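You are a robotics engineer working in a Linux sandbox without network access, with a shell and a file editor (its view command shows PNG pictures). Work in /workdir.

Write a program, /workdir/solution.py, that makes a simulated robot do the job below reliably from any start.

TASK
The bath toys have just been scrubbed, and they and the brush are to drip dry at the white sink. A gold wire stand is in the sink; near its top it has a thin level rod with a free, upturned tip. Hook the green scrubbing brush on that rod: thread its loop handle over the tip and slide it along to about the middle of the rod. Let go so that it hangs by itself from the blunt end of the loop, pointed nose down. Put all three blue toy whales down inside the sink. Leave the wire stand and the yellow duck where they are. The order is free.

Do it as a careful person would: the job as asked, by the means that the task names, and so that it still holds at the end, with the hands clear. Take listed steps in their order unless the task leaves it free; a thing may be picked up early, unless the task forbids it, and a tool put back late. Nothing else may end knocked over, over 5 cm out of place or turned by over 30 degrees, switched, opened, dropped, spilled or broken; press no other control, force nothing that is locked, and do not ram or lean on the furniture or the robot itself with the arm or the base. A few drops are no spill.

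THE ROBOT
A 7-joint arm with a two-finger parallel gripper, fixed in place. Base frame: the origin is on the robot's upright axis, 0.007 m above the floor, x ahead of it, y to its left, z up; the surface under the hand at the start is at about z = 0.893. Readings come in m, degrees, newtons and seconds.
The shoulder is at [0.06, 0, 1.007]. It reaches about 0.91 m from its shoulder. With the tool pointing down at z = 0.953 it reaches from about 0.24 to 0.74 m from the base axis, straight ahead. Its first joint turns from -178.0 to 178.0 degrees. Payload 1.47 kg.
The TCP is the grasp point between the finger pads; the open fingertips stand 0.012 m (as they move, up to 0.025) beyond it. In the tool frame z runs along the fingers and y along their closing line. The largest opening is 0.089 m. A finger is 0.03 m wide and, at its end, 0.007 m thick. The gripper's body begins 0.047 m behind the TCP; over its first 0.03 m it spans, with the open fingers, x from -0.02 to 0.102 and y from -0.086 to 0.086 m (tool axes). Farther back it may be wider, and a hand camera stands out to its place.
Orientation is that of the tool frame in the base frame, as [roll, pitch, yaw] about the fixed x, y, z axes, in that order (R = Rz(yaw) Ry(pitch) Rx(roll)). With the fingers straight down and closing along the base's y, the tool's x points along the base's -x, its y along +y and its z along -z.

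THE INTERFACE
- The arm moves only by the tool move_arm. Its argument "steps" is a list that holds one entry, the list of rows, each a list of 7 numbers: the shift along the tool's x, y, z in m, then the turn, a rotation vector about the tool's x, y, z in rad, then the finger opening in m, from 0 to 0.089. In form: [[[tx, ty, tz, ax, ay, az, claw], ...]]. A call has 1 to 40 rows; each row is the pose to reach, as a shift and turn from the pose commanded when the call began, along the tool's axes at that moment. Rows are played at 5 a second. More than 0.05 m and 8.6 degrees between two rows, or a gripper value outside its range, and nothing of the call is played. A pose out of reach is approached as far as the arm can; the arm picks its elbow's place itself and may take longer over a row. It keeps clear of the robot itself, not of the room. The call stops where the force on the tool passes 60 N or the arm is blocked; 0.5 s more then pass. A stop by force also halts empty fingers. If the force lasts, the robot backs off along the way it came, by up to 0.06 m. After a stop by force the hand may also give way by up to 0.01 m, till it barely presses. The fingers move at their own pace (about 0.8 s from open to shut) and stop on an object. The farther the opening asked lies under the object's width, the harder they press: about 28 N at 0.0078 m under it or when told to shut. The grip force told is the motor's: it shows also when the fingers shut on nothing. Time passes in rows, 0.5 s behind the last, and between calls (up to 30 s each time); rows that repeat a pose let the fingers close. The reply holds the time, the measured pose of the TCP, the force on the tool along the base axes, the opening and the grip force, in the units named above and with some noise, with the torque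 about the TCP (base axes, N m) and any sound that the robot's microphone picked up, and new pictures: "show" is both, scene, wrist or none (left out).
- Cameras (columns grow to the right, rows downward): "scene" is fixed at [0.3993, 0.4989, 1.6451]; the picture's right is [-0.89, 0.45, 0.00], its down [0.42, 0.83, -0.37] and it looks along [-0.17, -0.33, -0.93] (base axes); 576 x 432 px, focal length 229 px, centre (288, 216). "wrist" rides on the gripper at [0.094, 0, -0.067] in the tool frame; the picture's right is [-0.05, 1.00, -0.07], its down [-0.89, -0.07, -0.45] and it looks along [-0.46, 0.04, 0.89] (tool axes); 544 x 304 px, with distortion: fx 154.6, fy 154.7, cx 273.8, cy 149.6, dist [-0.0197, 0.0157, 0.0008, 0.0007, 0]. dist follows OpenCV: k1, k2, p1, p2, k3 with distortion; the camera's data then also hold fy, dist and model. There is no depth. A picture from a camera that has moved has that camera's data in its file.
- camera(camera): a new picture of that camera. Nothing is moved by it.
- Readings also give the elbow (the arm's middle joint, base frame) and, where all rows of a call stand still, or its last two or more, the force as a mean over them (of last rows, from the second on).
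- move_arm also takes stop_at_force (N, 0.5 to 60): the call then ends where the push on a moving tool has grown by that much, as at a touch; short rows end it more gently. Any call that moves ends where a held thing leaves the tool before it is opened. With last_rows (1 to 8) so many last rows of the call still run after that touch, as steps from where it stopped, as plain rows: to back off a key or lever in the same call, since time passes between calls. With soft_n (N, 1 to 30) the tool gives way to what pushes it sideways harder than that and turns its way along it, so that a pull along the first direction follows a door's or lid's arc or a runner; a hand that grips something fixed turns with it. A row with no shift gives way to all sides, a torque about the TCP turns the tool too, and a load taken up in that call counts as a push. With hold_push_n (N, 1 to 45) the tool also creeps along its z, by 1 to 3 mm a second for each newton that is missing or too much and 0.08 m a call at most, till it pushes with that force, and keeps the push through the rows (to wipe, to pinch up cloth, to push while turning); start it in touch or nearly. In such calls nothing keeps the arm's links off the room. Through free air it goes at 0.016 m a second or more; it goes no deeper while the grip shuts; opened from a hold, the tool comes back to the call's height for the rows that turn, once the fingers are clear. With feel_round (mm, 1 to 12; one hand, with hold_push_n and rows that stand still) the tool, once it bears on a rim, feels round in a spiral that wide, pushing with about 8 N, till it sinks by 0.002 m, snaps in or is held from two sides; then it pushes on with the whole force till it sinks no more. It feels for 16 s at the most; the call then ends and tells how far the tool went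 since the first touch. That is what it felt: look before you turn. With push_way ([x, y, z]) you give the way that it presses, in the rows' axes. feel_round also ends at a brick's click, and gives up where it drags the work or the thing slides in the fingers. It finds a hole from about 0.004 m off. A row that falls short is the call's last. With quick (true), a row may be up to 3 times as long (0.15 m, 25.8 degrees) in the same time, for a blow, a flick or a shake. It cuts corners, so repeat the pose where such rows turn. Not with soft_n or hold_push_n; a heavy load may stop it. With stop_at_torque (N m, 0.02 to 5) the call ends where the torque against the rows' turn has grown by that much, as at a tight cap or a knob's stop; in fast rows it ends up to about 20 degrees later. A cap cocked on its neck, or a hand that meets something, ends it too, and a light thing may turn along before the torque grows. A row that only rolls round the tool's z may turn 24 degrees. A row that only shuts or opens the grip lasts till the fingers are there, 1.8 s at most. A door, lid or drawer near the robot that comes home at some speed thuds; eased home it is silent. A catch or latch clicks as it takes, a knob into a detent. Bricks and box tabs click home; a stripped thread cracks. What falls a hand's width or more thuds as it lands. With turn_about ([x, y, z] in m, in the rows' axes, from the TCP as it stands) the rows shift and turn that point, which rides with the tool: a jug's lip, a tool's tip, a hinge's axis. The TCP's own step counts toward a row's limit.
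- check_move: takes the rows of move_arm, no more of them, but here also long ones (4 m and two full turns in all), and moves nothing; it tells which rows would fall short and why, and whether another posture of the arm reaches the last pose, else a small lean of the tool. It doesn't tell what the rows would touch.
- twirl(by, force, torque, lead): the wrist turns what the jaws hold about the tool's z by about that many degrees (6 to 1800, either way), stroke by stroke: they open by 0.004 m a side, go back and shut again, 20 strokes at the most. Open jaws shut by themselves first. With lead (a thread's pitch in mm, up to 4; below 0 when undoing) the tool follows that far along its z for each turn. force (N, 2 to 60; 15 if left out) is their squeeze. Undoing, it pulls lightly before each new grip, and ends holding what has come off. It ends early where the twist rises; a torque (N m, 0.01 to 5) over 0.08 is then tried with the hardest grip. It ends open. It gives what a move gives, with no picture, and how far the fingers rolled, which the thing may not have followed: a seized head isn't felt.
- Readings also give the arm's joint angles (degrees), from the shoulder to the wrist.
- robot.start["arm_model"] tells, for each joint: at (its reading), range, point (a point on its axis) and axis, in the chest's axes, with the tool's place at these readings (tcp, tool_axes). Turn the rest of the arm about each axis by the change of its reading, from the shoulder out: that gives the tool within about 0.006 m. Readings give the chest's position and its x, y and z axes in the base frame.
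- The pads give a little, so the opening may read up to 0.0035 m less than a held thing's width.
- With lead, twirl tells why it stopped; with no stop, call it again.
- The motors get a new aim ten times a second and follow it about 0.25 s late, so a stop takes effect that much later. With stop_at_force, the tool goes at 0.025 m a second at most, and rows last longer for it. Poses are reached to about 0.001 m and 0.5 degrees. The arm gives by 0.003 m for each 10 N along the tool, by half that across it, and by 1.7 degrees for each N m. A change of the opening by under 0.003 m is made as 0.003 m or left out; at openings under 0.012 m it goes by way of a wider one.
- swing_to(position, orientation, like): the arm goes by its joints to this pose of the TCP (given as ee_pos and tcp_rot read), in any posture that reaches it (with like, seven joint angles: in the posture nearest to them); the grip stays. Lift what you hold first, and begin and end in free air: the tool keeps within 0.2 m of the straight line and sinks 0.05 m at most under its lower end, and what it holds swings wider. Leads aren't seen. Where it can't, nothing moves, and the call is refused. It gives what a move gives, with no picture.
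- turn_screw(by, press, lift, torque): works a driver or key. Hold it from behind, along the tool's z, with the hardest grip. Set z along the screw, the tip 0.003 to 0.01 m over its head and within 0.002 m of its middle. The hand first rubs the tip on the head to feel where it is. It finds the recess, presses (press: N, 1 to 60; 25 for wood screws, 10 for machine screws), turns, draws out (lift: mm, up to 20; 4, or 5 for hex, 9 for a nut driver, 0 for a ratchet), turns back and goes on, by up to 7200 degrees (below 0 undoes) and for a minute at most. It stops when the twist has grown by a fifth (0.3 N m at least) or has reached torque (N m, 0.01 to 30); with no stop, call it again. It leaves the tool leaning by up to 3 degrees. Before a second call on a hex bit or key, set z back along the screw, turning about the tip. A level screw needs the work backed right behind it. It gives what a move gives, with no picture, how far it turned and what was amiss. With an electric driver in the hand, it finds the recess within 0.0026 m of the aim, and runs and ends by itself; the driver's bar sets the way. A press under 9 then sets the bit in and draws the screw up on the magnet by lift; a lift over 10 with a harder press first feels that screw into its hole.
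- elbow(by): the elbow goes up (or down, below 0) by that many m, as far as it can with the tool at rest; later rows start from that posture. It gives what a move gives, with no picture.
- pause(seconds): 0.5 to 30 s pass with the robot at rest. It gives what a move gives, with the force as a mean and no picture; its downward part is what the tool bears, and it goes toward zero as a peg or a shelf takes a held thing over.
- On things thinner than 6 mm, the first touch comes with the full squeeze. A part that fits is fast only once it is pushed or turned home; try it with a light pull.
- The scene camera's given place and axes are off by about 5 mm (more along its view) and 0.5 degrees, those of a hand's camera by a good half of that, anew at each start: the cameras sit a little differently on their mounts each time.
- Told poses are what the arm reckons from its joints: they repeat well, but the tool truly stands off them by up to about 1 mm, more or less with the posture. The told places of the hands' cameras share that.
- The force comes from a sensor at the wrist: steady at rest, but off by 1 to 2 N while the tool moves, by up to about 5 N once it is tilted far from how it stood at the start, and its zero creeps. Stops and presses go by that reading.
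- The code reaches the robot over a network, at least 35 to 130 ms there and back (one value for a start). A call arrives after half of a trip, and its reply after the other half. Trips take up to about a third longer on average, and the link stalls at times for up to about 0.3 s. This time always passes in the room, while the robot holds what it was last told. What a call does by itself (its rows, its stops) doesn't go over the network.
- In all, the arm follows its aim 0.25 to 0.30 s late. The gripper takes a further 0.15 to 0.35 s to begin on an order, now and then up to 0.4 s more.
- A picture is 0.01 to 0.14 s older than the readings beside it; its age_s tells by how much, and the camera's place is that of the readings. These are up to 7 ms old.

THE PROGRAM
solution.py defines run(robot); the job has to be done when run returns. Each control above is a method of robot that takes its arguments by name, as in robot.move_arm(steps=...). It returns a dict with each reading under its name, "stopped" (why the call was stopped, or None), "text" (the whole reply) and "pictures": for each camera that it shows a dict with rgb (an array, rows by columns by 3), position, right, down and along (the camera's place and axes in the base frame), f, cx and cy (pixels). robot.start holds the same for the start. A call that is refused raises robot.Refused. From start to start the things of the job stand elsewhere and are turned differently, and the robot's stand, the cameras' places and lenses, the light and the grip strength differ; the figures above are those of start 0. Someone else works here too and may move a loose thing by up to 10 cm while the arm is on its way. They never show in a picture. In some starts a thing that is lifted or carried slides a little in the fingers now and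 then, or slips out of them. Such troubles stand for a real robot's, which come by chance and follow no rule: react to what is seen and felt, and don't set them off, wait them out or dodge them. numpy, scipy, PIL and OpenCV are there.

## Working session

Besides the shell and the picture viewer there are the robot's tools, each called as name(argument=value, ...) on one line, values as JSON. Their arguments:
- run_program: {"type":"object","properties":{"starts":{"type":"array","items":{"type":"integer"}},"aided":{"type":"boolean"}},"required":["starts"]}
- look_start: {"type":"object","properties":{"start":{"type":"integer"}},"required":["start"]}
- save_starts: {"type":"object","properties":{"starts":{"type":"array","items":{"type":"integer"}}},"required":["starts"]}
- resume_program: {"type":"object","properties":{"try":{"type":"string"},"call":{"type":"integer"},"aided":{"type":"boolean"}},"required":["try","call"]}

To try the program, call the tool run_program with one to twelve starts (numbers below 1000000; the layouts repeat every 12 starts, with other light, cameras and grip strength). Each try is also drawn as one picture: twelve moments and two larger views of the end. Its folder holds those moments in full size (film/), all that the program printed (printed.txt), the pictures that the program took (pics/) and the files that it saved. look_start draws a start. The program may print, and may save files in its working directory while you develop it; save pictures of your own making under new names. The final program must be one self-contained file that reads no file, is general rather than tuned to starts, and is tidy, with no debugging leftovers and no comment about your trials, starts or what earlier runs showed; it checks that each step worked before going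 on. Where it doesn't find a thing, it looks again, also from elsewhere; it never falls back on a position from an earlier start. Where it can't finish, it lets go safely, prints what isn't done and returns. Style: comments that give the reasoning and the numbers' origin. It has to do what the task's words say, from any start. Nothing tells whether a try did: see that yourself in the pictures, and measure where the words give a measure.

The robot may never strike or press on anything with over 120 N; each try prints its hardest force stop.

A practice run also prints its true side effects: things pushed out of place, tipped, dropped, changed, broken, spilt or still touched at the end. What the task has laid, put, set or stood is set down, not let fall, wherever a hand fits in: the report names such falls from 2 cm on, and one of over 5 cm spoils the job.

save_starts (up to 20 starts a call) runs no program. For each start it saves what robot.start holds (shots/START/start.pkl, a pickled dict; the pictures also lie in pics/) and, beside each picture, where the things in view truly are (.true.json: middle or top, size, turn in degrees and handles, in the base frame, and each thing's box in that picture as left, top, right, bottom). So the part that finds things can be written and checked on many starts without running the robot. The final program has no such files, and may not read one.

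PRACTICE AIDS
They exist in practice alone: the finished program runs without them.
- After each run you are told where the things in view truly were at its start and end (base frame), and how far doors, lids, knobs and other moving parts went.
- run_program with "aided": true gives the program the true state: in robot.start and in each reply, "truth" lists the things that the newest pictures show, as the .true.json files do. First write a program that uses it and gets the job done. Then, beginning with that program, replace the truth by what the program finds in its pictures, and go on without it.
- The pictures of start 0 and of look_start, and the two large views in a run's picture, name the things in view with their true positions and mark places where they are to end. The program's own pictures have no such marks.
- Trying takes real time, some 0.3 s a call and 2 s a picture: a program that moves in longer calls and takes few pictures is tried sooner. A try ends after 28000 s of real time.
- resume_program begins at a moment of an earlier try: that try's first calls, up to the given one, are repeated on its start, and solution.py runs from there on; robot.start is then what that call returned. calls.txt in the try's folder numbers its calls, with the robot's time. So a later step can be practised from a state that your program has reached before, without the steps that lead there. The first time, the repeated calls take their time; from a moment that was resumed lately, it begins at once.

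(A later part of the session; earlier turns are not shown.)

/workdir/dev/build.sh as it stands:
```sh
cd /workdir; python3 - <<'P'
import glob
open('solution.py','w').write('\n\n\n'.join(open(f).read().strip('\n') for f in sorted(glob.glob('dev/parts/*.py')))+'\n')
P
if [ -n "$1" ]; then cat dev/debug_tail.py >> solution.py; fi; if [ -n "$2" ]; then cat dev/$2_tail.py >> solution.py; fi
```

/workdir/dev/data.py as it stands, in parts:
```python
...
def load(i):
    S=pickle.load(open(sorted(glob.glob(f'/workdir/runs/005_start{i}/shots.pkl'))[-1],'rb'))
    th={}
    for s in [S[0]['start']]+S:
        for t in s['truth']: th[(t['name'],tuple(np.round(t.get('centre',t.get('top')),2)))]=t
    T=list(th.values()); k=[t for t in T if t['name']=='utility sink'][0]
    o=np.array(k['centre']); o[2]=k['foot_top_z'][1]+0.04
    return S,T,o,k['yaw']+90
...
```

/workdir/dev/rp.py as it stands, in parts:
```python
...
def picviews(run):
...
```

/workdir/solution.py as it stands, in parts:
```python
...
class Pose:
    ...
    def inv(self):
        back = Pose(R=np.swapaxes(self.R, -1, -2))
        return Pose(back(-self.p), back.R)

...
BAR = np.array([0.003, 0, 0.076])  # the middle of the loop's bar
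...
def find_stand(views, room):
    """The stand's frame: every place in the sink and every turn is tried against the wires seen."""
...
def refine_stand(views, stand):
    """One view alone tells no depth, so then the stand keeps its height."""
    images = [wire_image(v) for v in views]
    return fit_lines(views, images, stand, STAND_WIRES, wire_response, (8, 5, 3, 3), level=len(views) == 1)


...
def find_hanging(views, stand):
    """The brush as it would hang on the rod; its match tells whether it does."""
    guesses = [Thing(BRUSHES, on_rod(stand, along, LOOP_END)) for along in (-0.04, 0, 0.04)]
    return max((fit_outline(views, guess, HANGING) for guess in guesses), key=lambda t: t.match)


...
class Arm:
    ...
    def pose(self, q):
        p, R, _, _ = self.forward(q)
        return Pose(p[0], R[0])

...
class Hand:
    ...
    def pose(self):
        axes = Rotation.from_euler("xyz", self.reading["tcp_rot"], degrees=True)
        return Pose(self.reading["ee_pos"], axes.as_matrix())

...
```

run_program(starts=[124,125,126,127,128,129,130,131,132,133,134,135])

```text
start 124: the program ran to its end; ended at 588 s after 392 calls; force stops 0; side effects: none; picture: runs/023_start124/film.png
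truly, at the start (base frame, m): scrubbing brush middle [0.621, -0.04, 0.937], turned -49.0 degrees; roll stand arm top [0.351, -0.458, 1.08], turned -118.0 degrees; toy whale middle [0.573, 0.142, 0.92], turned -107.0 degrees; utility sink middle [0.365, -0.639, 0.425], turned -129.0 degrees; toy whale middle [0.842, -0.095, 0.92], turned 53.0 degrees; toy whale middle [0.776, 0.087, 0.92], turned 7.0 degrees
truly, at the end (base frame, m): scrubbing brush middle [0.359, -0.45, 1.025], turned 62.0 degrees; roll stand arm top [0.353, -0.454, 1.08], turned -118.0 degrees; toy whale middle [0.217, -0.691, 0.57], turned 142.0 degrees; utility sink middle [0.365, -0.639, 0.425], turned -129.0 degrees; toy whale middle [0.138, -0.652, 0.57], turned -103.0 degrees; toy whale middle [0.205, -0.618, 0.57], turned 74.0 degrees; tap spout middle [0.491, -0.742, 1.125], turned to 0.0 degrees (shut 0.0, open 60.0)
truly, parts that move: sun lotion bottle flip lid turns from 0 (shut) to 150 (open) degrees: -0 at the start, -0 to -0 on the way, -0 at the end; tap spout turns from 0 (shut) to 60 (open) degrees: 0 at the start, 0 to 0 on the way, 0 at the end; washing machine soap drawer slides from 0 (shut) to 200 (open) mm: 0 at the start, 0 to 0 on the way, 0 at the end; hot tap turns from 0 (shut) to 85 (open) degrees: 0 at the start, 0 to 0 on the way, 0 at the end; cold tap turns from 0 (shut) to 85 (open) degrees: -0 at the start, -0 to -0 on the way, -0 at the end; second counter drawer slides from 0 (shut) to 390 (open) mm: 0 at the start, 0 to 0 on the way, 0 at the end
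Looking again: the brush has slipped out.
Looking again: the fallen brush has slipped out.
Looking again: the brush has slipped out.
The brush hangs on the rod and the whales are in the sink.

start 125: the program ran to its end; ended at 247 s after 163 calls; force stops 0; side effects: none; picture: runs/023_start125/film.png
truly, at the start (base frame, m): scrubbing brush middle [0.515, 0.052, 0.94], turned 15.0 degrees; roll stand arm top [0.517, -0.186, 1.083], turned -105.0 degrees; toy whale middle [0.517, 0.391, 0.921], turned -95.0 degrees; utility sink middle [0.64, -0.326, 0.428], turned -94.0 degrees; toy whale middle [0.48, 0.312, 0.921], turned -101.0 degrees; toy whale middle [0.339, 0.228, 0.921], turned -168.0 degrees
truly, at the end (base frame, m): scrubbing brush middle [0.518, -0.181, 1.031], turned 74.0 degrees; roll stand arm top [0.517, -0.186, 1.083], turned -105.0 degrees; toy whale middle [0.624, -0.407, 0.571], turned 59.0 degrees; utility sink middle [0.64, -0.326, 0.428], turned -94.0 degrees; toy whale middle [0.509, -0.39, 0.571], turned -159.0 degrees; toy whale middle [0.563, -0.453, 0.571], turned 121.0 degrees; tap spout middle [0.802, -0.336, 1.128], turned to 0.0 degrees (shut 0.0, open 60.0)
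truly, parts that move: saline bottle flip lid turns from 0 (shut) to 150 (open) degrees: -0 at the start, -0 to -0 on the way, -0 at the end; tap spout turns from 0 (shut) to 60 (open) degrees: 0 at the start, 0 to 0 on the way, 0 at the end; hot tap turns from 0 (shut) to 85 (open) degrees: 0 at the start, 0 to 0 on the way, 0 at the end; cold tap turns from 0 (shut) to 85 (open) degrees: -0 at the start, -0 to -0 on the way, -0 at the end; second counter drawer slides from 0 (shut) to 390 (open) mm: 0 at the start, 0 to 0 on the way, 0 at the end; hand soap pump slides from 0 (shut) to 12 (open) mm: -0 at the start, -0 to -0 on the way, -0 at the end
The brush hangs on the rod and the whales are in the sink.

start 126: the program ran to its end; ended at 280 s after 194 calls; force stops 0; side effects: none; picture: runs/023_start126/film.png
truly, at the start (base frame, m): scrubbing brush middle [0.426, 0.064, 0.951], turned -75.0 degrees; roll stand arm top [0.536, -0.178, 1.094], turned -76.0 degrees; toy whale middle [0.564, 0.324, 0.935], turned -116.0 degrees; utility sink middle [0.683, -0.313, 0.439], turned -90.0 degrees; toy whale middle [0.601, 0.21, 0.935], turned -123.0 degrees; toy whale middle [0.6, 0.127, 0.935], turned -177.0 degrees
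truly, at the end (base frame, m): scrubbing brush middle [0.535, -0.172, 1.039], turned 104.0 degrees; roll stand arm top [0.536, -0.178, 1.094], turned -76.0 degrees; toy whale middle [0.642, -0.381, 0.585], turned -24.0 degrees; utility sink middle [0.683, -0.313, 0.439], turned -90.0 degrees; toy whale middle [0.463, -0.391, 0.585], turned 99.0 degrees; toy whale middle [0.549, -0.436, 0.585], turned -37.0 degrees; tap spout middle [0.846, -0.311, 1.139], turned to 0.0 degrees (shut 0.0, open 60.0); measuring jug middle [0.673, -0.762, 0.983], turned -150.0 degrees
truly, parts that move: tap spout turns from 0 (shut) to 60 (open) degrees: 0 at the start, 0 to 0 on the way, 0 at the end; hot tap turns from 0 (shut) to 85 (open) degrees: 0 at the start, 0 to 0 on the way, 0 at the end; second counter drawer slides from 0 (shut) to 390 (open) mm: 0 at the start, 0 to 0 on the way, 0 at the end; cold tap turns from 0 (shut) to 85 (open) degrees: -0 at the start, -0 to -0 on the way, -0 at the end
Looking again: the brush is not where it was.
The brush hangs on the rod and the whales are in the sink.

start 127: the program ran to its end; ended at 255 s after 164 calls; force stops 0; side effects: none; picture: runs/023_start127/film.png
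truly, at the start (base frame, m): scrubbing brush middle [0.299, 0.433, 0.944], turned -27.0 degrees; roll stand arm top [0.505, 0.235, 1.087], turned -44.0 degrees; toy whale middle [0.203, 0.645, 0.928], turned 106.0 degrees; utility sink middle [0.703, 0.21, 0.432], turned -51.0 degrees; toy whale middle [0.169, 0.843, 0.928], turned -20.0 degrees; toy whale middle [0.108, 0.726, 0.928], turned 164.0 degrees; rubber duck middle [0.002, 0.689, 0.922], turned 129.0 degrees; laundry capsule middle [0.386, 0.665, 0.916], turned 124.0 degrees; laundry capsule middle [0.358, 0.699, 0.916], turned 128.0 degrees; laundry capsule middle [0.413, 0.631, 0.916], turned 124.0 degrees
truly, at the end (base frame, m): scrubbing brush middle [0.501, 0.239, 1.032], turned 135.0 degrees; roll stand arm top [0.505, 0.235, 1.087], turned -44.0 degrees; toy whale middle [0.668, 0.072, 0.578], turned -157.0 degrees; utility sink middle [0.703, 0.21, 0.432], turned -51.0 degrees; toy whale middle [0.665, -0.028, 0.578], turned 164.0 degrees; toy whale middle [0.752, 0.081, 0.578], turned 19.0 degrees; tap spout middle [0.83, 0.312, 1.132], turned to 0.0 degrees (shut 0.0, open 60.0); measuring jug middle [0.976, -0.148, 0.976], turned -111.0 degrees
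truly, parts that move: shampoo bottle flip lid turns from 0 (shut) to 150 (open) degrees: -0 at the start, -0 to -0 on the way, -0 at the end; tap spout turns from 0 (shut) to 60 (open) degrees: 0 at the start, 0 to 0 on the way, 0 at the end; hot tap turns from 0 (shut) to 85 (open) degrees: 0 at the start, 0 to 0 on the way, 0 at the end; cold tap turns from 0 (shut) to 85 (open) degrees: -0 at the start, -0 to -0 on the way, -0 at the end
The brush hangs on the rod and the whales are in the sink.

start 128: the program ran to its end; ended at 297 s after 205 calls; force stops 0; side effects: none; picture: runs/023_start128/film.png
truly, at the start (base frame, m): scrubbing brush middle [0.573, 0.051, 0.947], turned 38.0 degrees; roll stand arm top [0.478, -0.162, 1.089], turned -88.0 degrees; toy whale middle [0.514, 0.364, 0.929], turned -96.0 degrees; utility sink middle [0.608, -0.325, 0.435], turned -95.0 degrees; toy whale middle [0.578, 0.503, 0.929], turned 11.0 degrees; toy whale middle [0.634, 0.304, 0.929], turned 0.0 degrees
truly, at the end (base frame, m): scrubbing brush middle [0.478, -0.157, 1.034], turned 92.0 degrees; roll stand arm top [0.478, -0.162, 1.089], turned -88.0 degrees; toy whale middle [0.491, -0.399, 0.579], turned -99.0 degrees; utility sink middle [0.608, -0.325, 0.435], turned -95.0 degrees; toy whale middle [0.588, -0.426, 0.579], turned -80.0 degrees; toy whale middle [0.468, -0.453, 0.579], turned -51.0 degrees; tap spout middle [0.77, -0.34, 1.135], turned to 0.0 degrees (shut 0.0, open 60.0); measuring jug middle [0.553, -0.772, 0.979], turned -155.0 degrees
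truly, parts that move: tap spout turns from 0 (shut) to 60 (open) degrees: 0 at the start, 0 to 0 on the way, 0 at the end; hot tap turns from 0 (shut) to 85 (open) degrees: 0 at the start, 0 to 0 on the way, 0 at the end; cold tap turns from 0 (shut) to 85 (open) degrees: -0 at the start, -0 to -0 on the way, -0 at the end; second counter drawer slides from 0 (shut) to 390 (open) mm: 0 at the start, 0 to 0 on the way, 0 at the end; serum bottle flip lid turns from 0 (shut) to 150 (open) degrees: -0 at the start, -0 to -0 on the way, -0 at the end
Looking again: the brush has slipped out.
The brush hangs on the rod and the whales are in the sink.

start 129: the program ran to its end; ended at 246 s after 164 calls; force stops 0; side effects: none; picture: runs/023_start129/film.png
truly, at the start (base frame, m): scrubbing brush middle [0.443, 0.229, 0.933], turned 145.0 degrees; roll stand arm top [0.485, -0.191, 1.075], turned -85.0 degrees; toy whale middle [0.546, 0.496, 0.917], turned -95.0 degrees; utility sink middle [0.613, -0.355, 0.421], turned -96.0 degrees; toy whale middle [0.582, 0.355, 0.917], turned -85.0 degrees; toy whale middle [0.405, 0.471, 0.917], turned -125.0 degrees; tap spout middle [0.775, -0.372, 1.121], turned to 0.0 degrees (shut 0.0, open 60.0)
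truly, at the end (base frame, m): scrubbing brush middle [0.484, -0.187, 1.022], turned 93.0 degrees; roll stand arm top [0.485, -0.191, 1.075], turned -85.0 degrees; toy whale middle [0.416, -0.454, 0.567], turned 71.0 degrees; utility sink middle [0.613, -0.355, 0.421], turned -96.0 degrees; toy whale middle [0.502, -0.482, 0.567], turned 178.0 degrees; toy whale middle [0.505, -0.39, 0.567], turned -120.0 degrees; tap spout middle [0.775, -0.372, 1.121], turned to 0.0 degrees (shut 0.0, open 60.0); measuring jug middle [0.552, -0.8, 0.965], turned -156.0 degrees
truly, parts that move: tap spout turns from 0 (shut) to 60 (open) degrees: 0 at the start, 0 to 0 on the way, 0 at the end; hand soap pump slides from 0 (shut) to 12 (open) mm: -0 at the start, -0 to -0 on the way, -0 at the end; hot tap turns from 0 (shut) to 85 (open) degrees: 0 at the start, 0 to 0 on the way, 0 at the end; cold tap turns from 0 (shut) to 85 (open) degrees: -0 at the start, -0 to -0 on the way, -0 at the end; second counter drawer slides from 0 (shut) to 390 (open) mm: 0 at the start, 0 to 0 on the way, 0 at the end; shower gel bottle flip lid turns from 0 (shut) to 150 (open) degrees: -0 at the start, -0 to -0 on the way, -0 at the end
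The brush hangs on the rod and the whales are in the sink.

start 130: the program ran to its end; ended at 416 s after 205 calls; force stops 0; side effects: none; picture: runs/023_start130/film.png
truly, at the start (base frame, m): scrubbing brush middle [0.539, -0.026, 0.937], turned 155.0 degrees; roll stand arm top [0.467, -0.403, 1.08], turned -103.0 degrees; toy whale middle [0.334, 0.102, 0.918], turned 91.0 degrees; utility sink middle [0.579, -0.549, 0.426], turned -96.0 degrees; toy whale middle [0.565, 0.318, 0.918], turned 78.0 degrees; toy whale middle [0.686, 0.355, 0.918], turned -2.0 degrees; hand lotion pump middle [0.475, 0.123, 1.059], slid to -0.0 (shut 0.0, open 0.012); hand lotion bottle middle [0.48, 0.127, 0.961], turned -49.0 degrees; laundry capsule middle [0.67, -0.093, 0.909], turned 76.0 degrees; laundry capsule middle [0.675, -0.048, 0.909], turned 79.0 degrees; laundry capsule middle [0.68, -0.002, 0.909], turned 79.0 degrees; laundry capsule middle [0.685, 0.043, 0.909], turned 83.0 degrees
truly, at the end (base frame, m): scrubbing brush middle [0.468, -0.397, 1.025], turned 76.0 degrees; roll stand arm top [0.467, -0.403, 1.08], turned -103.0 degrees; toy whale middle [0.369, -0.732, 0.566], turned 96.0 degrees; utility sink middle [0.579, -0.549, 0.426], turned -96.0 degrees; toy whale middle [0.399, -0.593, 0.568], turned 64.0 degrees; toy whale middle [0.443, -0.699, 0.563], turned -24.0 degrees; tap spout middle [0.74, -0.567, 1.126], turned to 0.0 degrees (shut 0.0, open 60.0)
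truly, parts that move: hand lotion pump slides from 0 (shut) to 12 (open) mm: -0 at the start, -0 to -0 on the way, -0 at the end; toilet gel bottle flip lid turns from 0 (shut) to 150 (open) degrees: -0 at the start, -0 to -0 on the way, -0 at the end; tap spout turns from 0 (shut) to 60 (open) degrees: 0 at the start, 0 to 0 on the way, 0 at the end; hot tap turns from 0 (shut) to 85 (open) degrees: 0 at the start, 0 to 0 on the way, 0 at the end; sun lotion bottle flip lid turns from 0 (shut) to 150 (open) degrees: -0 at the start, -0 to -0 on the way, -0 at the end
Looking again: the whale is not where it was.
The brush hangs on the rod and the whales are in the sink.

start 131: the program ran to its end; ended at 239 s after 161 calls; force stops 0; side effects: none; picture: runs/023_start131/film.png
truly, at the start (base frame, m): scrubbing brush middle [0.616, 0.127, 0.948], turned 100.0 degrees; roll stand arm top [0.568, -0.148, 1.09], turned -81.0 degrees; toy whale middle [0.547, 0.25, 0.931], turned -155.0 degrees; utility sink middle [0.697, -0.275, 0.436], turned -88.0 degrees; toy whale middle [0.529, 0.4, 0.931], turned -21.0 degrees; toy whale middle [0.406, 0.267, 0.931], turned 123.0 degrees; shower gel bottle flip lid middle [0.458, 0.11, 1.093], turned to -0.0 degrees (shut 0.0, open 150.0); shower gel bottle middle [0.458, 0.11, 0.998], turned -153.0 degrees
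truly, at the end (base frame, m): scrubbing brush middle [0.569, -0.142, 1.036], turned 99.0 degrees; roll stand arm top [0.568, -0.148, 1.09], turned -81.0 degrees; toy whale middle [0.523, -0.345, 0.581], turned -99.0 degrees; utility sink middle [0.697, -0.275, 0.436], turned -88.0 degrees; toy whale middle [0.508, -0.448, 0.581], turned 132.0 degrees; toy whale middle [0.626, -0.367, 0.581], turned 33.0 degrees; tap spout middle [0.86, -0.269, 1.136], turned to 0.0 degrees (shut 0.0, open 60.0)
truly, parts that move: shower gel bottle flip lid turns from 0 (shut) to 150 (open) degrees: -0 at the start, -0 to -0 on the way, -0 at the end; self tan bottle flip lid turns from 0 (shut) to 150 (open) degrees: -0 at the start, -0 to -0 on the way, -0 at the end; tap spout turns from 0 (shut) to 60 (open) degrees: 0 at the start, 0 to 0 on the way, 0 at the end; serum bottle flip lid turns from 0 (shut) to 150 (open) degrees: -0 at the start, -0 to -0 on the way, -0 at the end; hand soap pump slides from 0 (shut) to 12 (open) mm: -0 at the start, -0 to -0 on the way, -0 at the end; hot tap turns from 0 (shut) to 85 (open) degrees: 0 at the start, 0 to 0 on the way, 0 at the end; cold tap turns from 0 (shut) to 85 (open) degrees: -0 at the start, -0 to -0 on the way, -0 at the end; second counter drawer slides from 0 (shut) to 390 (open) mm: 0 at the start, 0 to 0 on the way, 0 at the end
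The brush hangs on the rod and the whales are in the sink.

start 132: the program ran to its end; ended at 255 s after 160 calls; force stops 0; side effects: none; picture: runs/023_start132/film.png
truly, at the start (base frame, m): scrubbing brush middle [0.359, 0.14, 0.935], turned 82.0 degrees; roll stand arm top [0.518, -0.125, 1.078], turned -86.0 degrees; toy whale middle [0.351, 0.616, 0.918], turned -67.0 degrees; utility sink middle [0.653, -0.251, 0.423], turned -83.0 degrees; toy whale middle [0.548, 0.222, 0.918], turned 127.0 degrees; toy whale middle [0.527, 0.497, 0.918], turned -70.0 degrees; shower gel bottle flip lid middle [0.274, 0.329, 1.08], turned to -0.0 degrees (shut 0.0, open 150.0); shower gel bottle middle [0.274, 0.329, 0.985], turned 128.0 degrees; rubber duck middle [0.313, 0.531, 0.914], turned 97.0 degrees
truly, at the end (base frame, m): toy whale middle [0.653, -0.357, 0.568], turned -30.0 degrees; utility sink middle [0.653, -0.251, 0.423], turned -83.0 degrees; toy whale middle [0.562, -0.382, 0.568], turned -66.0 degrees; toy whale middle [0.488, -0.322, 0.568], turned -56.0 degrees; tap spout middle [0.815, -0.232, 1.123], turned to 0.0 degrees (shut 0.0, open 60.0)
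truly, parts that move: shower gel bottle flip lid turns from 0 (shut) to 150 (open) degrees: -0 at the start, -0 to -0 on the way, -0 at the end; tap spout turns from 0 (shut) to 60 (open) degrees: 0 at the start, 0 to 0 on the way, 0 at the end; hot tap turns from 0 (shut) to 85 (open) degrees: 0 at the start, 0 to 0 on the way, 0 at the end; cold tap turns from 0 (shut) to 85 (open) degrees: -0 at the start, -0 to -0 on the way, -0 at the end
The brush hangs on the rod and the whales are in the sink.

start 133: the program ran to its end; ended at 259 s after 163 calls; force stops 0; side effects: none; picture: runs/023_start133/film.png
truly, at the start (base frame, m): scrubbing brush middle [0.601, 0.104, 0.944], turned 93.0 degrees; roll stand arm top [0.542, -0.164, 1.086], turned -71.0 degrees; toy whale middle [0.511, 0.395, 0.928], turned 117.0 degrees; utility sink middle [0.693, -0.304, 0.432], turned -87.0 degrees; toy whale middle [0.531, 0.242, 0.928], turned 12.0 degrees; toy whale middle [0.575, 0.54, 0.928], turned 95.0 degrees; travel wash bottle flip lid middle [0.364, 0.171, 1.07], turned to -0.0 degrees (shut 0.0, open 150.0); travel wash bottle middle [0.364, 0.171, 0.984], turned -169.0 degrees
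truly, at the end (base frame, m): scrubbing brush middle [0.54, -0.158, 1.032], turned 108.0 degrees; roll stand arm top [0.542, -0.164, 1.086], turned -71.0 degrees; toy whale middle [0.528, -0.416, 0.578], turned 116.0 degrees; utility sink middle [0.693, -0.304, 0.432], turned -87.0 degrees; toy whale middle [0.622, -0.401, 0.578], turned 51.0 degrees; toy whale middle [0.573, -0.483, 0.578], turned -79.0 degrees; tap spout middle [0.855, -0.296, 1.132], turned to 0.0 degrees (shut 0.0, open 60.0); measuring jug middle [0.703, -0.754, 0.976], turned -147.0 degrees
truly, parts that move: travel wash bottle flip lid turns from 0 (shut) to 150 (open) degrees: -0 at the start, -0 to -0 on the way, -0 at the end; tap spout turns from 0 (shut) to 60 (open) degrees: 0 at the start, 0 to 0 on the way, 0 at the end; cold tap turns from 0 (shut) to 85 (open) degrees: -0 at the start, -0 to -0 on the way, -0 at the end; hot tap turns from 0 (shut) to 85 (open) degrees: 0 at the start, 0 to 0 on the way, 0 at the end
The brush hangs on the rod and the whales are in the sink.

start 134: the program ran to its end; ended at 259 s after 163 calls; force stops 0; side effects: none; picture: runs/023_start134/film.png
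truly, at the start (base frame, m): scrubbing brush middle [0.47, 0.209, 0.94], turned 138.0 degrees; roll stand arm top [0.5, -0.152, 1.082], turned -72.0 degrees; toy whale middle [0.296, 0.299, 0.923], turned 132.0 degrees; utility sink middle [0.644, -0.264, 0.428], turned -85.0 degrees; toy whale middle [0.427, 0.402, 0.923], turned 49.0 degrees; toy whale middle [0.529, 0.422, 0.923], turned 94.0 degrees; laundry capsule middle [0.637, 0.245, 0.912], turned 90.0 degrees; laundry capsule middle [0.632, 0.293, 0.912], turned 91.0 degrees; laundry capsule middle [0.641, 0.197, 0.912], turned 88.0 degrees; rubber duck middle [0.327, 0.521, 0.919], turned 95.0 degrees; laundry capsule middle [0.628, 0.341, 0.912], turned 94.0 degrees; lid middle [0.697, 0.516, 1.111], turned -64.0 degrees
truly, at the end (base frame, m): toy whale middle [0.537, -0.393, 0.573], turned 175.0 degrees; utility sink middle [0.644, -0.264, 0.428], turned -85.0 degrees; toy whale middle [0.605, -0.381, 0.573], turned 171.0 degrees; toy whale middle [0.718, -0.397, 0.572], turned -73.0 degrees; tap spout middle [0.806, -0.249, 1.128], turned to 0.0 degrees (shut 0.0, open 60.0); measuring jug middle [0.671, -0.713, 0.972], turned -145.0 degrees
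truly, parts that move: tap spout turns from 0 (shut) to 60 (open) degrees: 0 at the start, 0 to 0 on the way, 0 at the end; hand soap pump slides from 0 (shut) to 12 (open) mm: -0 at the start, -0 to -0 on the way, -0 at the end; hot tap turns from 0 (shut) to 85 (open) degrees: 0 at the start, 0 to 0 on the way, 0 at the end; cold tap turns from 0 (shut) to 85 (open) degrees: -0 at the start, -0 to -0 on the way, -0 at the end; second counter drawer slides from 0 (shut) to 390 (open) mm: 0 at the start, 0 to 0 on the way, 0 at the end
The brush hangs on the rod and the whales are in the sink.

start 135: the program ran to its end; ended at 248 s after 161 calls; force stops 0; side effects: none; picture: runs/023_start135/film.png
truly, at the start (base frame, m): scrubbing brush middle [0.466, 0.088, 0.932], turned -72.0 degrees; roll stand arm top [0.474, -0.139, 1.075], turned -72.0 degrees; toy whale middle [0.327, 0.159, 0.915], turned 123.0 degrees; utility sink middle [0.617, -0.28, 0.42], turned -92.0 degrees; toy whale middle [0.328, 0.599, 0.915], turned 112.0 degrees; toy whale middle [0.539, 0.388, 0.915], turned -123.0 degrees
truly, at the end (base frame, m): scrubbing brush middle [0.471, -0.133, 1.02], turned 107.0 degrees; roll stand arm top [0.474, -0.139, 1.075], turned -72.0 degrees; toy whale middle [0.547, -0.392, 0.565], turned -173.0 degrees; utility sink middle [0.617, -0.28, 0.42], turned -92.0 degrees; toy whale middle [0.486, -0.327, 0.565], turned 25.0 degrees; toy whale middle [0.474, -0.436, 0.565], turned 145.0 degrees; tap spout middle [0.78, -0.286, 1.12], turned to 0.0 degrees (shut 0.0, open 60.0)
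truly, parts that move: sun lotion bottle flip lid turns from 0 (shut) to 150 (open) degrees: -0 at the start, -0 to -0 on the way, -0 at the end; tap spout turns from 0 (shut) to 60 (open) degrees: 0 at the start, 0 to 0 on the way, 0 at the end; hot tap turns from 0 (shut) to 85 (open) degrees: 0 at the start, 0 to 0 on the way, 0 at the end; hand soap pump slides from 0 (shut) to 12 (open) mm: -0 at the start, -0 to -0 on the way, -0 at the end; cold tap turns from 0 (shut) to 85 (open) degrees: -0 at the start, -0 to -0 on the way, -0 at the end; second counter drawer slides from 0 (shut) to 390 (open) mm: 0 at the start, 0 to 0 on the way, 0 at the end
The brush hangs on the rod and the whales are in the sink.
```

```bash
cd /workdir && cp solution.py dev/solution_023.py && rm -rf dev/parts_023 && cp -r dev/parts dev/parts_023
cat dev/rp.py; python3 - <<'P'
import glob,cv2,numpy as np
rows=[]
for s in (132,134,124,130):
    F=sorted(glob.glob(f'/workdir/runs/023_start{s}/pics/*_wrist.png'))
    ims=[cv2.imread(F[i]) for i in (-11,-4,-2)]
    cv2.putText(ims[0],str(s),(5,25),0,0.9,(0,0,255),2)
    rows.append(np.hstack(ims))
cv2.imwrite('/tmp/o.png',np.vstack(rows))
P
```

```text
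# views of a plain run from its pics/*.json (no calls.pkl): list of View
import sys,glob,json,cv2,numpy as np;import solution as so
def picviews(run):
    F=sorted(glob.glob(f'/workdir/runs/{run}/pics/*_wrist.png'));V=[]
    camR=np.array([[-0.05,1,-0.07],[-0.89,-0.07,-0.45],[-0.46,0.04,0.89]]).T;cam=so.Pose((0.094,0,-0.067),so.Rotation.from_matrix(camR).as_matrix())
    for f in F[1:]:
        p=json.load(open(f[:-3]+'json'));p['rgb']=cv2.imread(f)[:,:,::-1].copy()
        told=so.Pose(p['position'],np.column_stack([p[k] for k in('right','down','along')]));V.append(so.View(p,told@cam.inv,0.089,so.Pose(),np.ones(3,np.float32)))
    S=V[1:18];m=so.calibrate_mount(S);room=so.find_room(S,0.9);w=so.find_white(S,room)
    for v in V:v.calibrate(m,w)
    return V,so.refine_room(S,room)[0]
```

View /tmp/o.png

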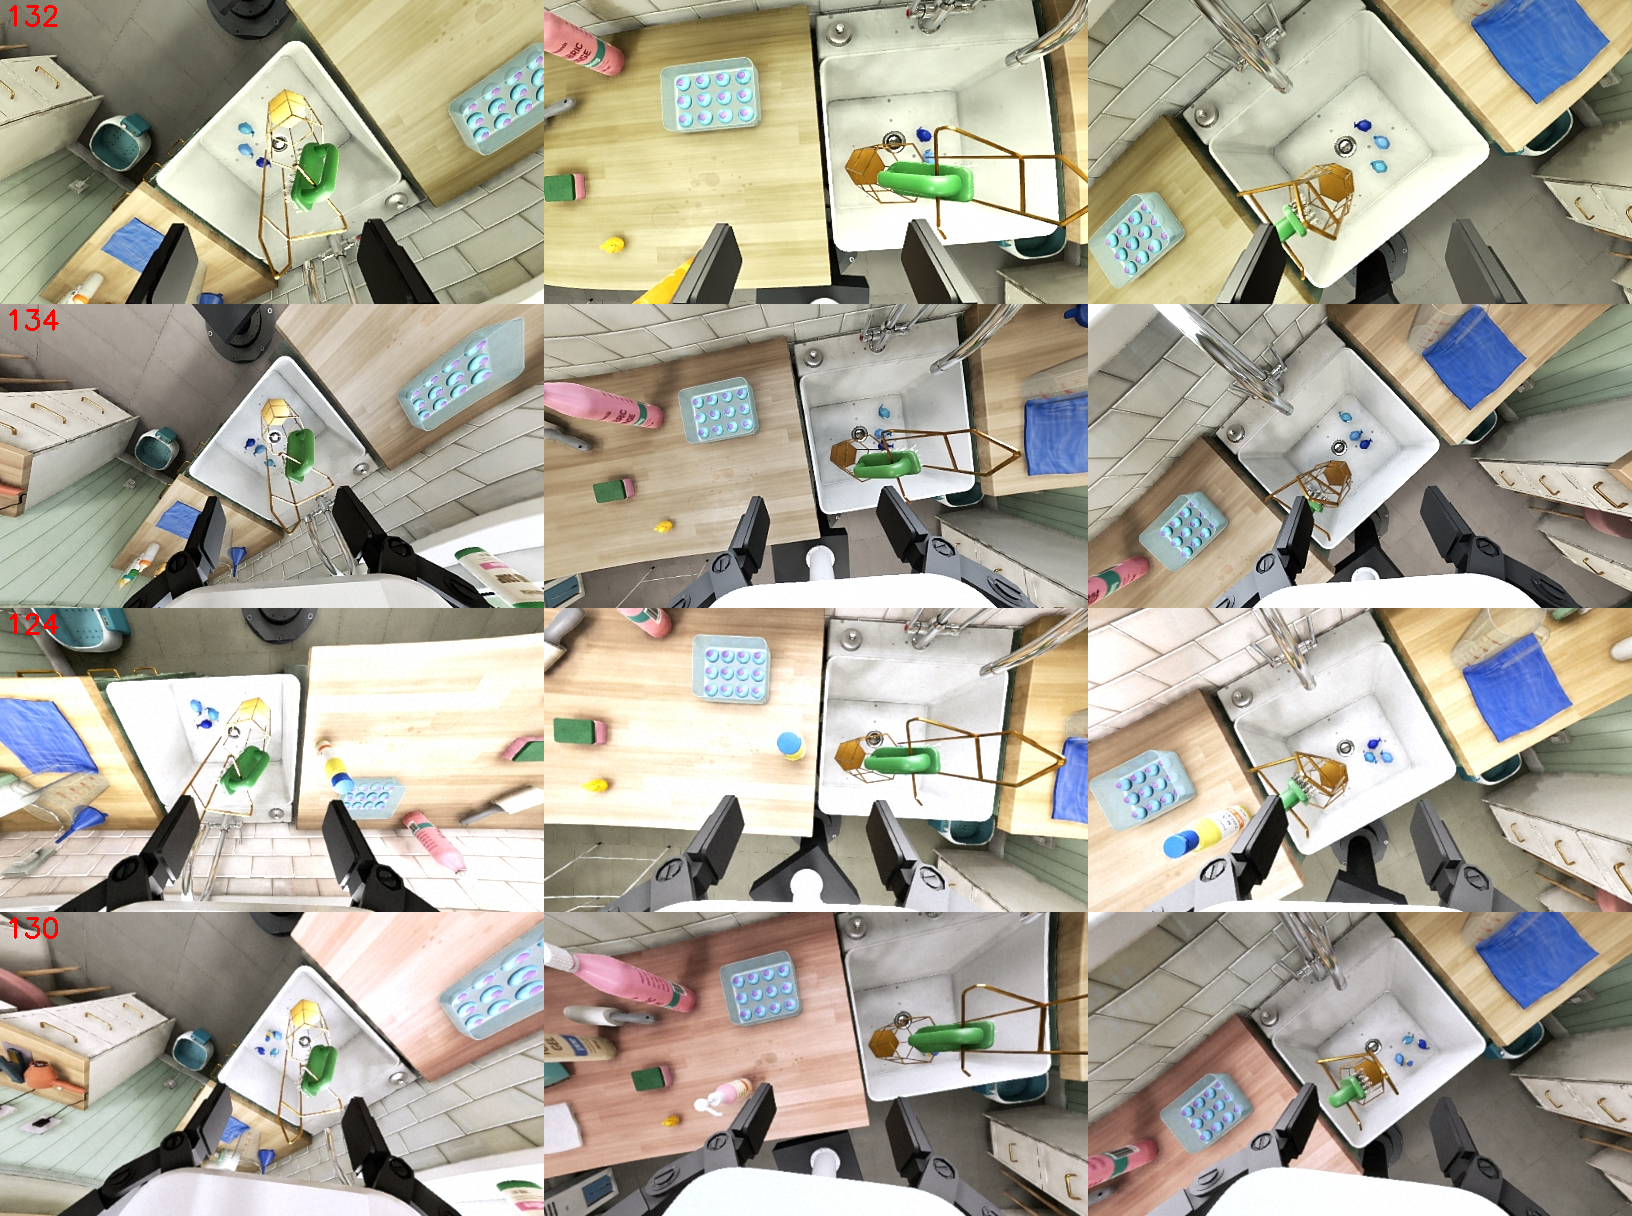

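```bash
cd /workdir && cat > /tmp/m.py <<'P'
import sys; sys.path[:0]=['/workdir','/workdir/dev']
from solution import *
import rp
for s,true in ((132,(0.518,-0.125,1.078)),(134,(0.5,-0.152,1.082))):
    V,room=rp.picviews(f'023_start{s}')
    over=[v for v in V[-13:] if abs(room.inv(v.pose.p)[1])<0.5]
    st,sh=refine_stand(over,find_stand(over,room)); b=find_hanging(over,st)
    print(s,'rod now - true start (mm)',((st.p-true)*1e3).round(1),'bar along rod (mm)',round(st.inv(b.pose(BAR))[0]*1e3,1),'nose dir',b.pose.R[:,0].round(2),'match',round(b.match,2))
P
python3 /tmp/m.py; grep -n -i "left\|stop\|thud" runs/023_start124/calls.txt runs/023_start128/calls.txt | cut -c1-200 | head; ls runs/023_start124/pics | wc -l
```

```text
132 rod now - true start (mm) [-0.5  1.2  1.4] bar along rod (mm) 0.5 nose dir [-0.02  0.44 -0.9 ] match 0.9
134 rod now - true start (mm) [ 2.3  0.4 -0.9] bar along rod (mm) -0.7 nose dir [-0.12  0.43 -0.9 ] match 0.85
286
```

View /workdir/runs/023_start124/film.png

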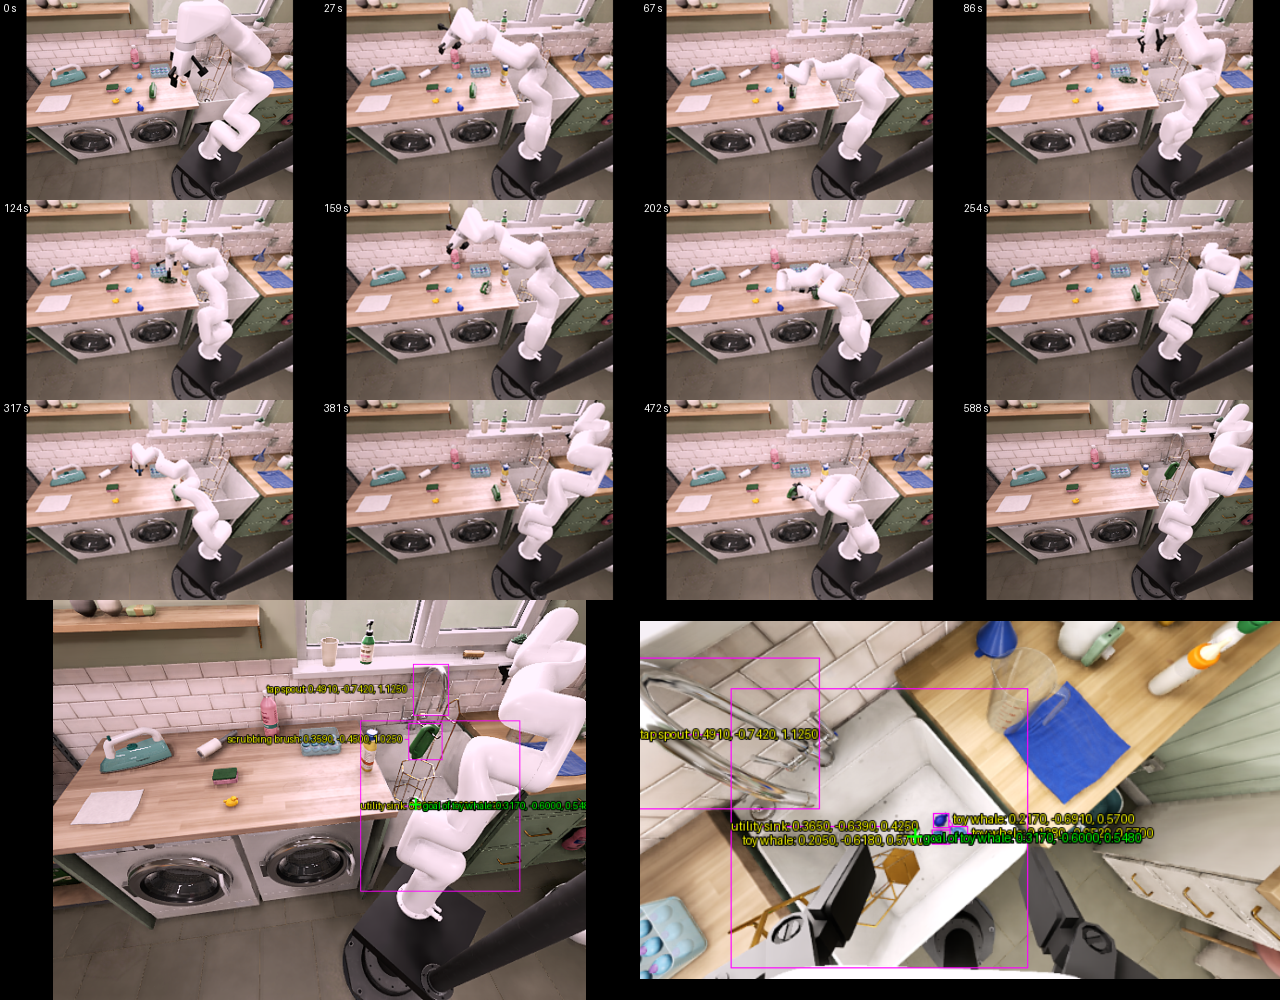

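```bash
cd /workdir && python3 - <<'P'
import glob,json,re
L=[l.split() for l in open('runs/023_start124/calls.txt') if l[0].isdigit()]
F=iter(sorted(glob.glob('runs/023_start124/pics/*_wrist.json'))[1:])
out=[];k=0
for l in L:
    if l[3]=='camera':
        k+=1;p=json.load(open(next(F)))['position']
        out.append(f"C{k}" + (f"(#{l[0]} t{float(l[1]):.0f} z{p[2]:.2f})" if p[2]<1.2 or not out or out[-1]!='s' else ''))
    else: out.append(l[3][0])
print(' '.join(out))
P
```

```text
C1(#1 t0 z1.34) m s C2 s C3 s C4 s C5 s C6 s C7 s C8 s C9 s C10 s C11 s C12 s C13 s C14 s C15 s C16 s C17 s C18 m s s C19(#40 t59 z1.06) m C20(#42 t60 z1.07) m C21(#44 t63 z1.02) m C22(#46 t65 z0.99) m m s m s s m s C23 s C24 s C25 s C26 s C27 s C28 s C29 s C30 s C31 s C32 s C33 s C34 s C35 m s s C36(#83 t120 z1.10) m C37(#85 t121 z1.10) m C38(#87 t124 z1.05) m C39(#89 t127 z1.01) m m s m m s s m s C40 s C41 s C42 s C43 s C44 s C45 s C46 s C47 s C48 s C49 s C50 s C51 s C52 m s s C53(#127 t183 z1.08) m C54(#129 t184 z1.08) m C55(#131 t187 z1.03) m C56(#133 t189 z0.99) m m s s m m m m m m s C57(#145 t218 z1.07) m C58(#147 t218 z1.07) m C59(#149 t221 z1.03) m C60(#151 t223 z0.99) m m s s s m m m m m C61(#162 t245 z0.74) m m s s s s C62(#169 t260 z1.06) m C63(#171 t262 z1.06) m C64(#173 t265 z1.02) m C65(#175 t267 z0.99) m m s s s s s m m m m m C66(#188 t292 z0.71) m m s s s C67(#194 t307 z1.02) m C68(#196 t308 z1.02) m C69(#198 t311 z0.97) m C70(#200 t313 z0.95) m m s s s m m m m m C71(#211 t335 z0.69) m s m s C72 s C73 s C74 s C75 s C76 s C77 s C78 s C79 s C80 s C81 s C82 s C83 s C84 m s s C85(#244 t386 z1.06) m C86(#246 t388 z1.07) m C87(#248 t390 z1.02) m C88(#250 t392 z0.99) m m s m s s m s C89 s C90 s C91 s C92 s C93 s C94 s C95 s C96 s C97 s C98 s C99 s C100 s C101 m s s C102(#287 t447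 z1.08) m C103(#289 t449 z1.08) m C104(#291 t452 z1.04) m C105(#293 t454 z1.00) m m s s s m m m m m s s s m s C106 s C107 s C108 s C109 s C110 s C111 s C112 s C113 s C114 s C115 s C116 s C117 s C118 m s s C119(#337 t525 z1.07) m C120(#339 t527 z1.07) m C121(#341 t530 z1.02) m C122(#343 t532 z0.99) m m s s s C123(#349 t542 z1.17) m C124(#351 t543 z1.17) m C125(#353 t546 z1.17) m C126(#355 t547 z1.17) m C127(#357 t550 z1.17) m m m m C128(#362 t559 z1.21) s s m s C129 s C130 s C131 s C132 s C133 s C134 s C135 s C136 s C137 s C138 s C139 s C140 s C141
```

```bash
cd /workdir; sed -n '47,51p;90,94p;251,255p' runs/023_start124/calls.txt; echo; sed -n '44,56p' runs/023_start128/calls.txt; cat > solution.py <<'P'
def run(robot):
    print(robot.start["text"][:900])
P
grep -h -B3 -A1 "left the tool\|has slipped" runs/012_start20/log.txt runs/016_start32/log.txt | cut -c1-230
```

```text
47 67.0 s move_arm
48 68.7 s move_arm
49 71.0 s swing_to
50 72.3 s move_arm
51 74.3 s swing_to
90 128.6 s move_arm
91 130.4 s move_arm
92 132.5 s swing_to
93 134.9 s move_arm
94 136.1 s move_arm
251 394.2 s move_arm
252 395.9 s move_arm
253 398.0 s swing_to
254 399.2 s move_arm
255 401.9 s swing_to

44 59.3 s camera
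45 61.2 s move_arm
46 61.3 s camera
47 63.1 s move_arm
48 64.5 s move_arm
49 65.7 s move_arm
50 67.3 s swing_to
51 69.6 s swing_to
52 71.1 s swing_to
53 74.2 s move_arm
54 75.0 s swing_to
55 75.1 s camera
56 76.5 s swing_to
   #45 t59 move_ p[0.576 0.052 0.992] q[  5  -3  -4 122  19  46 131] F[-0.1, 0.1, -0.5] w0.0599  
 fit_outline [0.0s] brush [0.572 0.05  0.904] rpy[ 0  0 39] s1.00 m0.94 d[0.2 0.7 0. ] a[0.1 0.  0.2]
   #47 t61 move_ p[0.576 0.052 0.992] q[  5  -3  -4 122  19  46 131] F[-0.7, 0.0, -0.3] w0.0259  
   #48 t63 move_ p[0.569 0.046 1.067] q[  4  -7  -4 114  16  57 134] F[-0.2, 0.4, -0.5] w0.0000  stopped in row 5: the held thing left the tool; the commanded pose is now the measured one
Looking again: the brush has slipped out.
 route [0.1s] 2 risk 0.00
--
   #47 t64 move_ p[0.578 0.051 0.996] q[  8  -1  -6 118  15  50 135] F[-0.1, 0.7, 0.2] w0.0261  
   #48 t65 move_ p[0.572 0.047 1.069] q[  7  -4  -6 109  12  62 138] F[-0.1, 0.4, -1.8] w0.0261  
 route [0.2s] 2 risk 0.00
   #49 t67 swing p[0.522 0.006 1.132] q[  4 -14  -8 109  11  71 135] F[-0.1, 0.0, 0.8] w0.0000 dq [ 0  1  1  1  0 -3  0] the held thing left the tool; the commanded pose is now the measured one
Looking again: the arm was stopped (the held thing left the tool; the commanded pose is now the measured one).
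 route [0.1s] 2 risk 0.00
```

resume_program(try="023_start124", call=48, aided=true)

```text
start 124: the program ran to its end; ended at 69 s after 0 calls; force stops 0; side effects: scrub brush is still touched; picture: runs/024_start124/film.png
truly, at the start (base frame, m): scrubbing brush middle [0.621, -0.04, 0.937], turned -49.0 degrees; roll stand arm top [0.351, -0.458, 1.08], turned -118.0 degrees; toy whale middle [0.573, 0.142, 0.92], turned -107.0 degrees; utility sink middle [0.365, -0.639, 0.425], turned -129.0 degrees; toy whale middle [0.842, -0.095, 0.92], turned 53.0 degrees; toy whale middle [0.776, 0.087, 0.92], turned 7.0 degrees
truly, at the end (base frame, m): scrubbing brush middle [0.612, -0.03, 1.011], turned -49.0 degrees; toy whale middle [0.573, 0.142, 0.92], turned -107.0 degrees; utility sink middle [0.365, -0.639, 0.425], turned -129.0 degrees; toy whale middle [0.842, -0.095, 0.92], turned 53.0 degrees; toy whale middle [0.776, 0.087, 0.92], turned 7.0 degrees; sun lotion bottle flip lid middle [0.512, -0.299, 1.072], turned to -0.0 degrees (shut 0.0, open 150.0); sun lotion bottle middle [0.512, -0.299, 0.982], turned -28.0 degrees; rubber duck middle [0.757, 0.223, 0.916], turned 51.0 degrees; capsule tub middle [0.768, -0.284, 0.921], turned -129.0 degrees; washing machine soap drawer middle [0.743, 0.106, 0.765], slid to 0.0 (shut 0.0, open 0.2); sink sponge middle [0.895, 0.155, 0.912]; lid middle [1.009, -0.193, 1.108], turned -179.0 degrees; fabric rinse bottle middle [1.009, -0.193, 1.004], turned -179.0 degrees
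truly, parts that move: sun lotion bottle flip lid turns from 0 (shut) to 150 (open) degrees: -0 at the start, -0 to -0 on the way, -0 at the end; tap spout turns from 0 (shut) to 60 (open) degrees: 0 at the start, 0 to 0 on the way, 0 at the end; washing machine soap drawer slides from 0 (shut) to 200 (open) mm: 0 at the start, 0 to 0 on the way, 0 at the end
t: 68.7
ee_pos: [0.611, -0.0305, 1.0534]
tcp_rot: [-179.8, 30.3, 131.9]
force: [-0.1, -0.2, -0.9]
torque: [0.02, -0.03, 0.02]
gripper_width: 0.026
finger_force: 27.3
joint angles: [-5.1, 0.1, 10.1, 110.5, -30.0, 54.2, -112.3]
elbow: [0.113, 0.0052, 1.3]
joints allow a turn about the tool's z of: [280.0, -60.0]
chest position: [-0.0001, -0.0003, 1.0071]
chest axes: [[1.0, 0.0, 0.0], [0.0, 1.0, 0.0], [0.0, 0.0, 1.0]]
```

resume_program(try="023_start124", call=49, aided=true)

```text
start 124: the program ran to its end; ended at 71 s after 0 calls; force stops 0; side effects: none; picture: runs/025_start124/film.png
truly, at the start (base frame, m): scrubbing brush middle [0.621, -0.04, 0.937], turned -49.0 degrees; roll stand arm top [0.351, -0.458, 1.08], turned -118.0 degrees; toy whale middle [0.573, 0.142, 0.92], turned -107.0 degrees; utility sink middle [0.365, -0.639, 0.425], turned -129.0 degrees; toy whale middle [0.842, -0.095, 0.92], turned 53.0 degrees; toy whale middle [0.776, 0.087, 0.92], turned 7.0 degrees
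truly, at the end (base frame, m): scrubbing brush middle [0.624, -0.229, 0.927], turned 48.0 degrees; toy whale middle [0.573, 0.142, 0.92], turned -107.0 degrees; utility sink middle [0.365, -0.639, 0.425], turned -129.0 degrees; toy whale middle [0.842, -0.095, 0.92], turned 53.0 degrees; toy whale middle [0.776, 0.087, 0.92], turned 7.0 degrees; sun lotion bottle flip lid middle [0.511, -0.303, 1.072], turned to -0.0 degrees (shut 0.0, open 150.0); sun lotion bottle middle [0.511, -0.303, 0.982], turned -27.0 degrees; laundry capsule middle [0.721, -0.271, 0.909], turned 46.0 degrees; laundry capsule middle [0.694, -0.304, 0.909], turned 43.0 degrees; laundry capsule middle [0.748, -0.238, 0.909], turned 46.0 degrees; laundry capsule middle [0.775, -0.204, 0.909], turned 50.0 degrees; laundry capsule middle [0.729, -0.333, 0.909], turned 55.0 degrees; laundry capsule middle [0.756, -0.3, 0.909], turned 52.0 degrees; capsule tub middle [0.768, -0.284, 0.921], turned -129.0 degrees; laundry capsule middle [0.784, -0.267, 0.909], turned 44.0 degrees; laundry capsule middle [0.811, -0.234, 0.909], turned 47.0 degrees
truly, parts that move: washing machine soap drawer slides from 0 (shut) to 200 (open) mm: 0 at the start, 0 to 0 on the way, 0 at the end; sun lotion bottle flip lid turns from 0 (shut) to 150 (open) degrees: -0 at the start, -0 to -0 on the way, -0 at the end
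t: 71.0
ee_pos: [0.535, -0.147, 1.186]
tcp_rot: [152.5, 15.2, 49.7]
force: [-0.1, -0.3, 0.9]
torque: [0.06, 0.0, 0.0]
gripper_width: 0.0
finger_force: 17.6
joint angles: [-16.8, -8.4, 10.4, 98.6, -26.3, 75.0, -56.1]
elbow: [0.071, 0.0072, 1.304]
chest position: [-0.0004, -0.0002, 1.0071]
chest axes: [[1.0, 0.0, 0.0002], [0.0, 1.0, -0.0001], [-0.0002, 0.0001, 1.0]]
heard: thud
stopped: the held thing left the tool; the commanded pose is now the measured one
```

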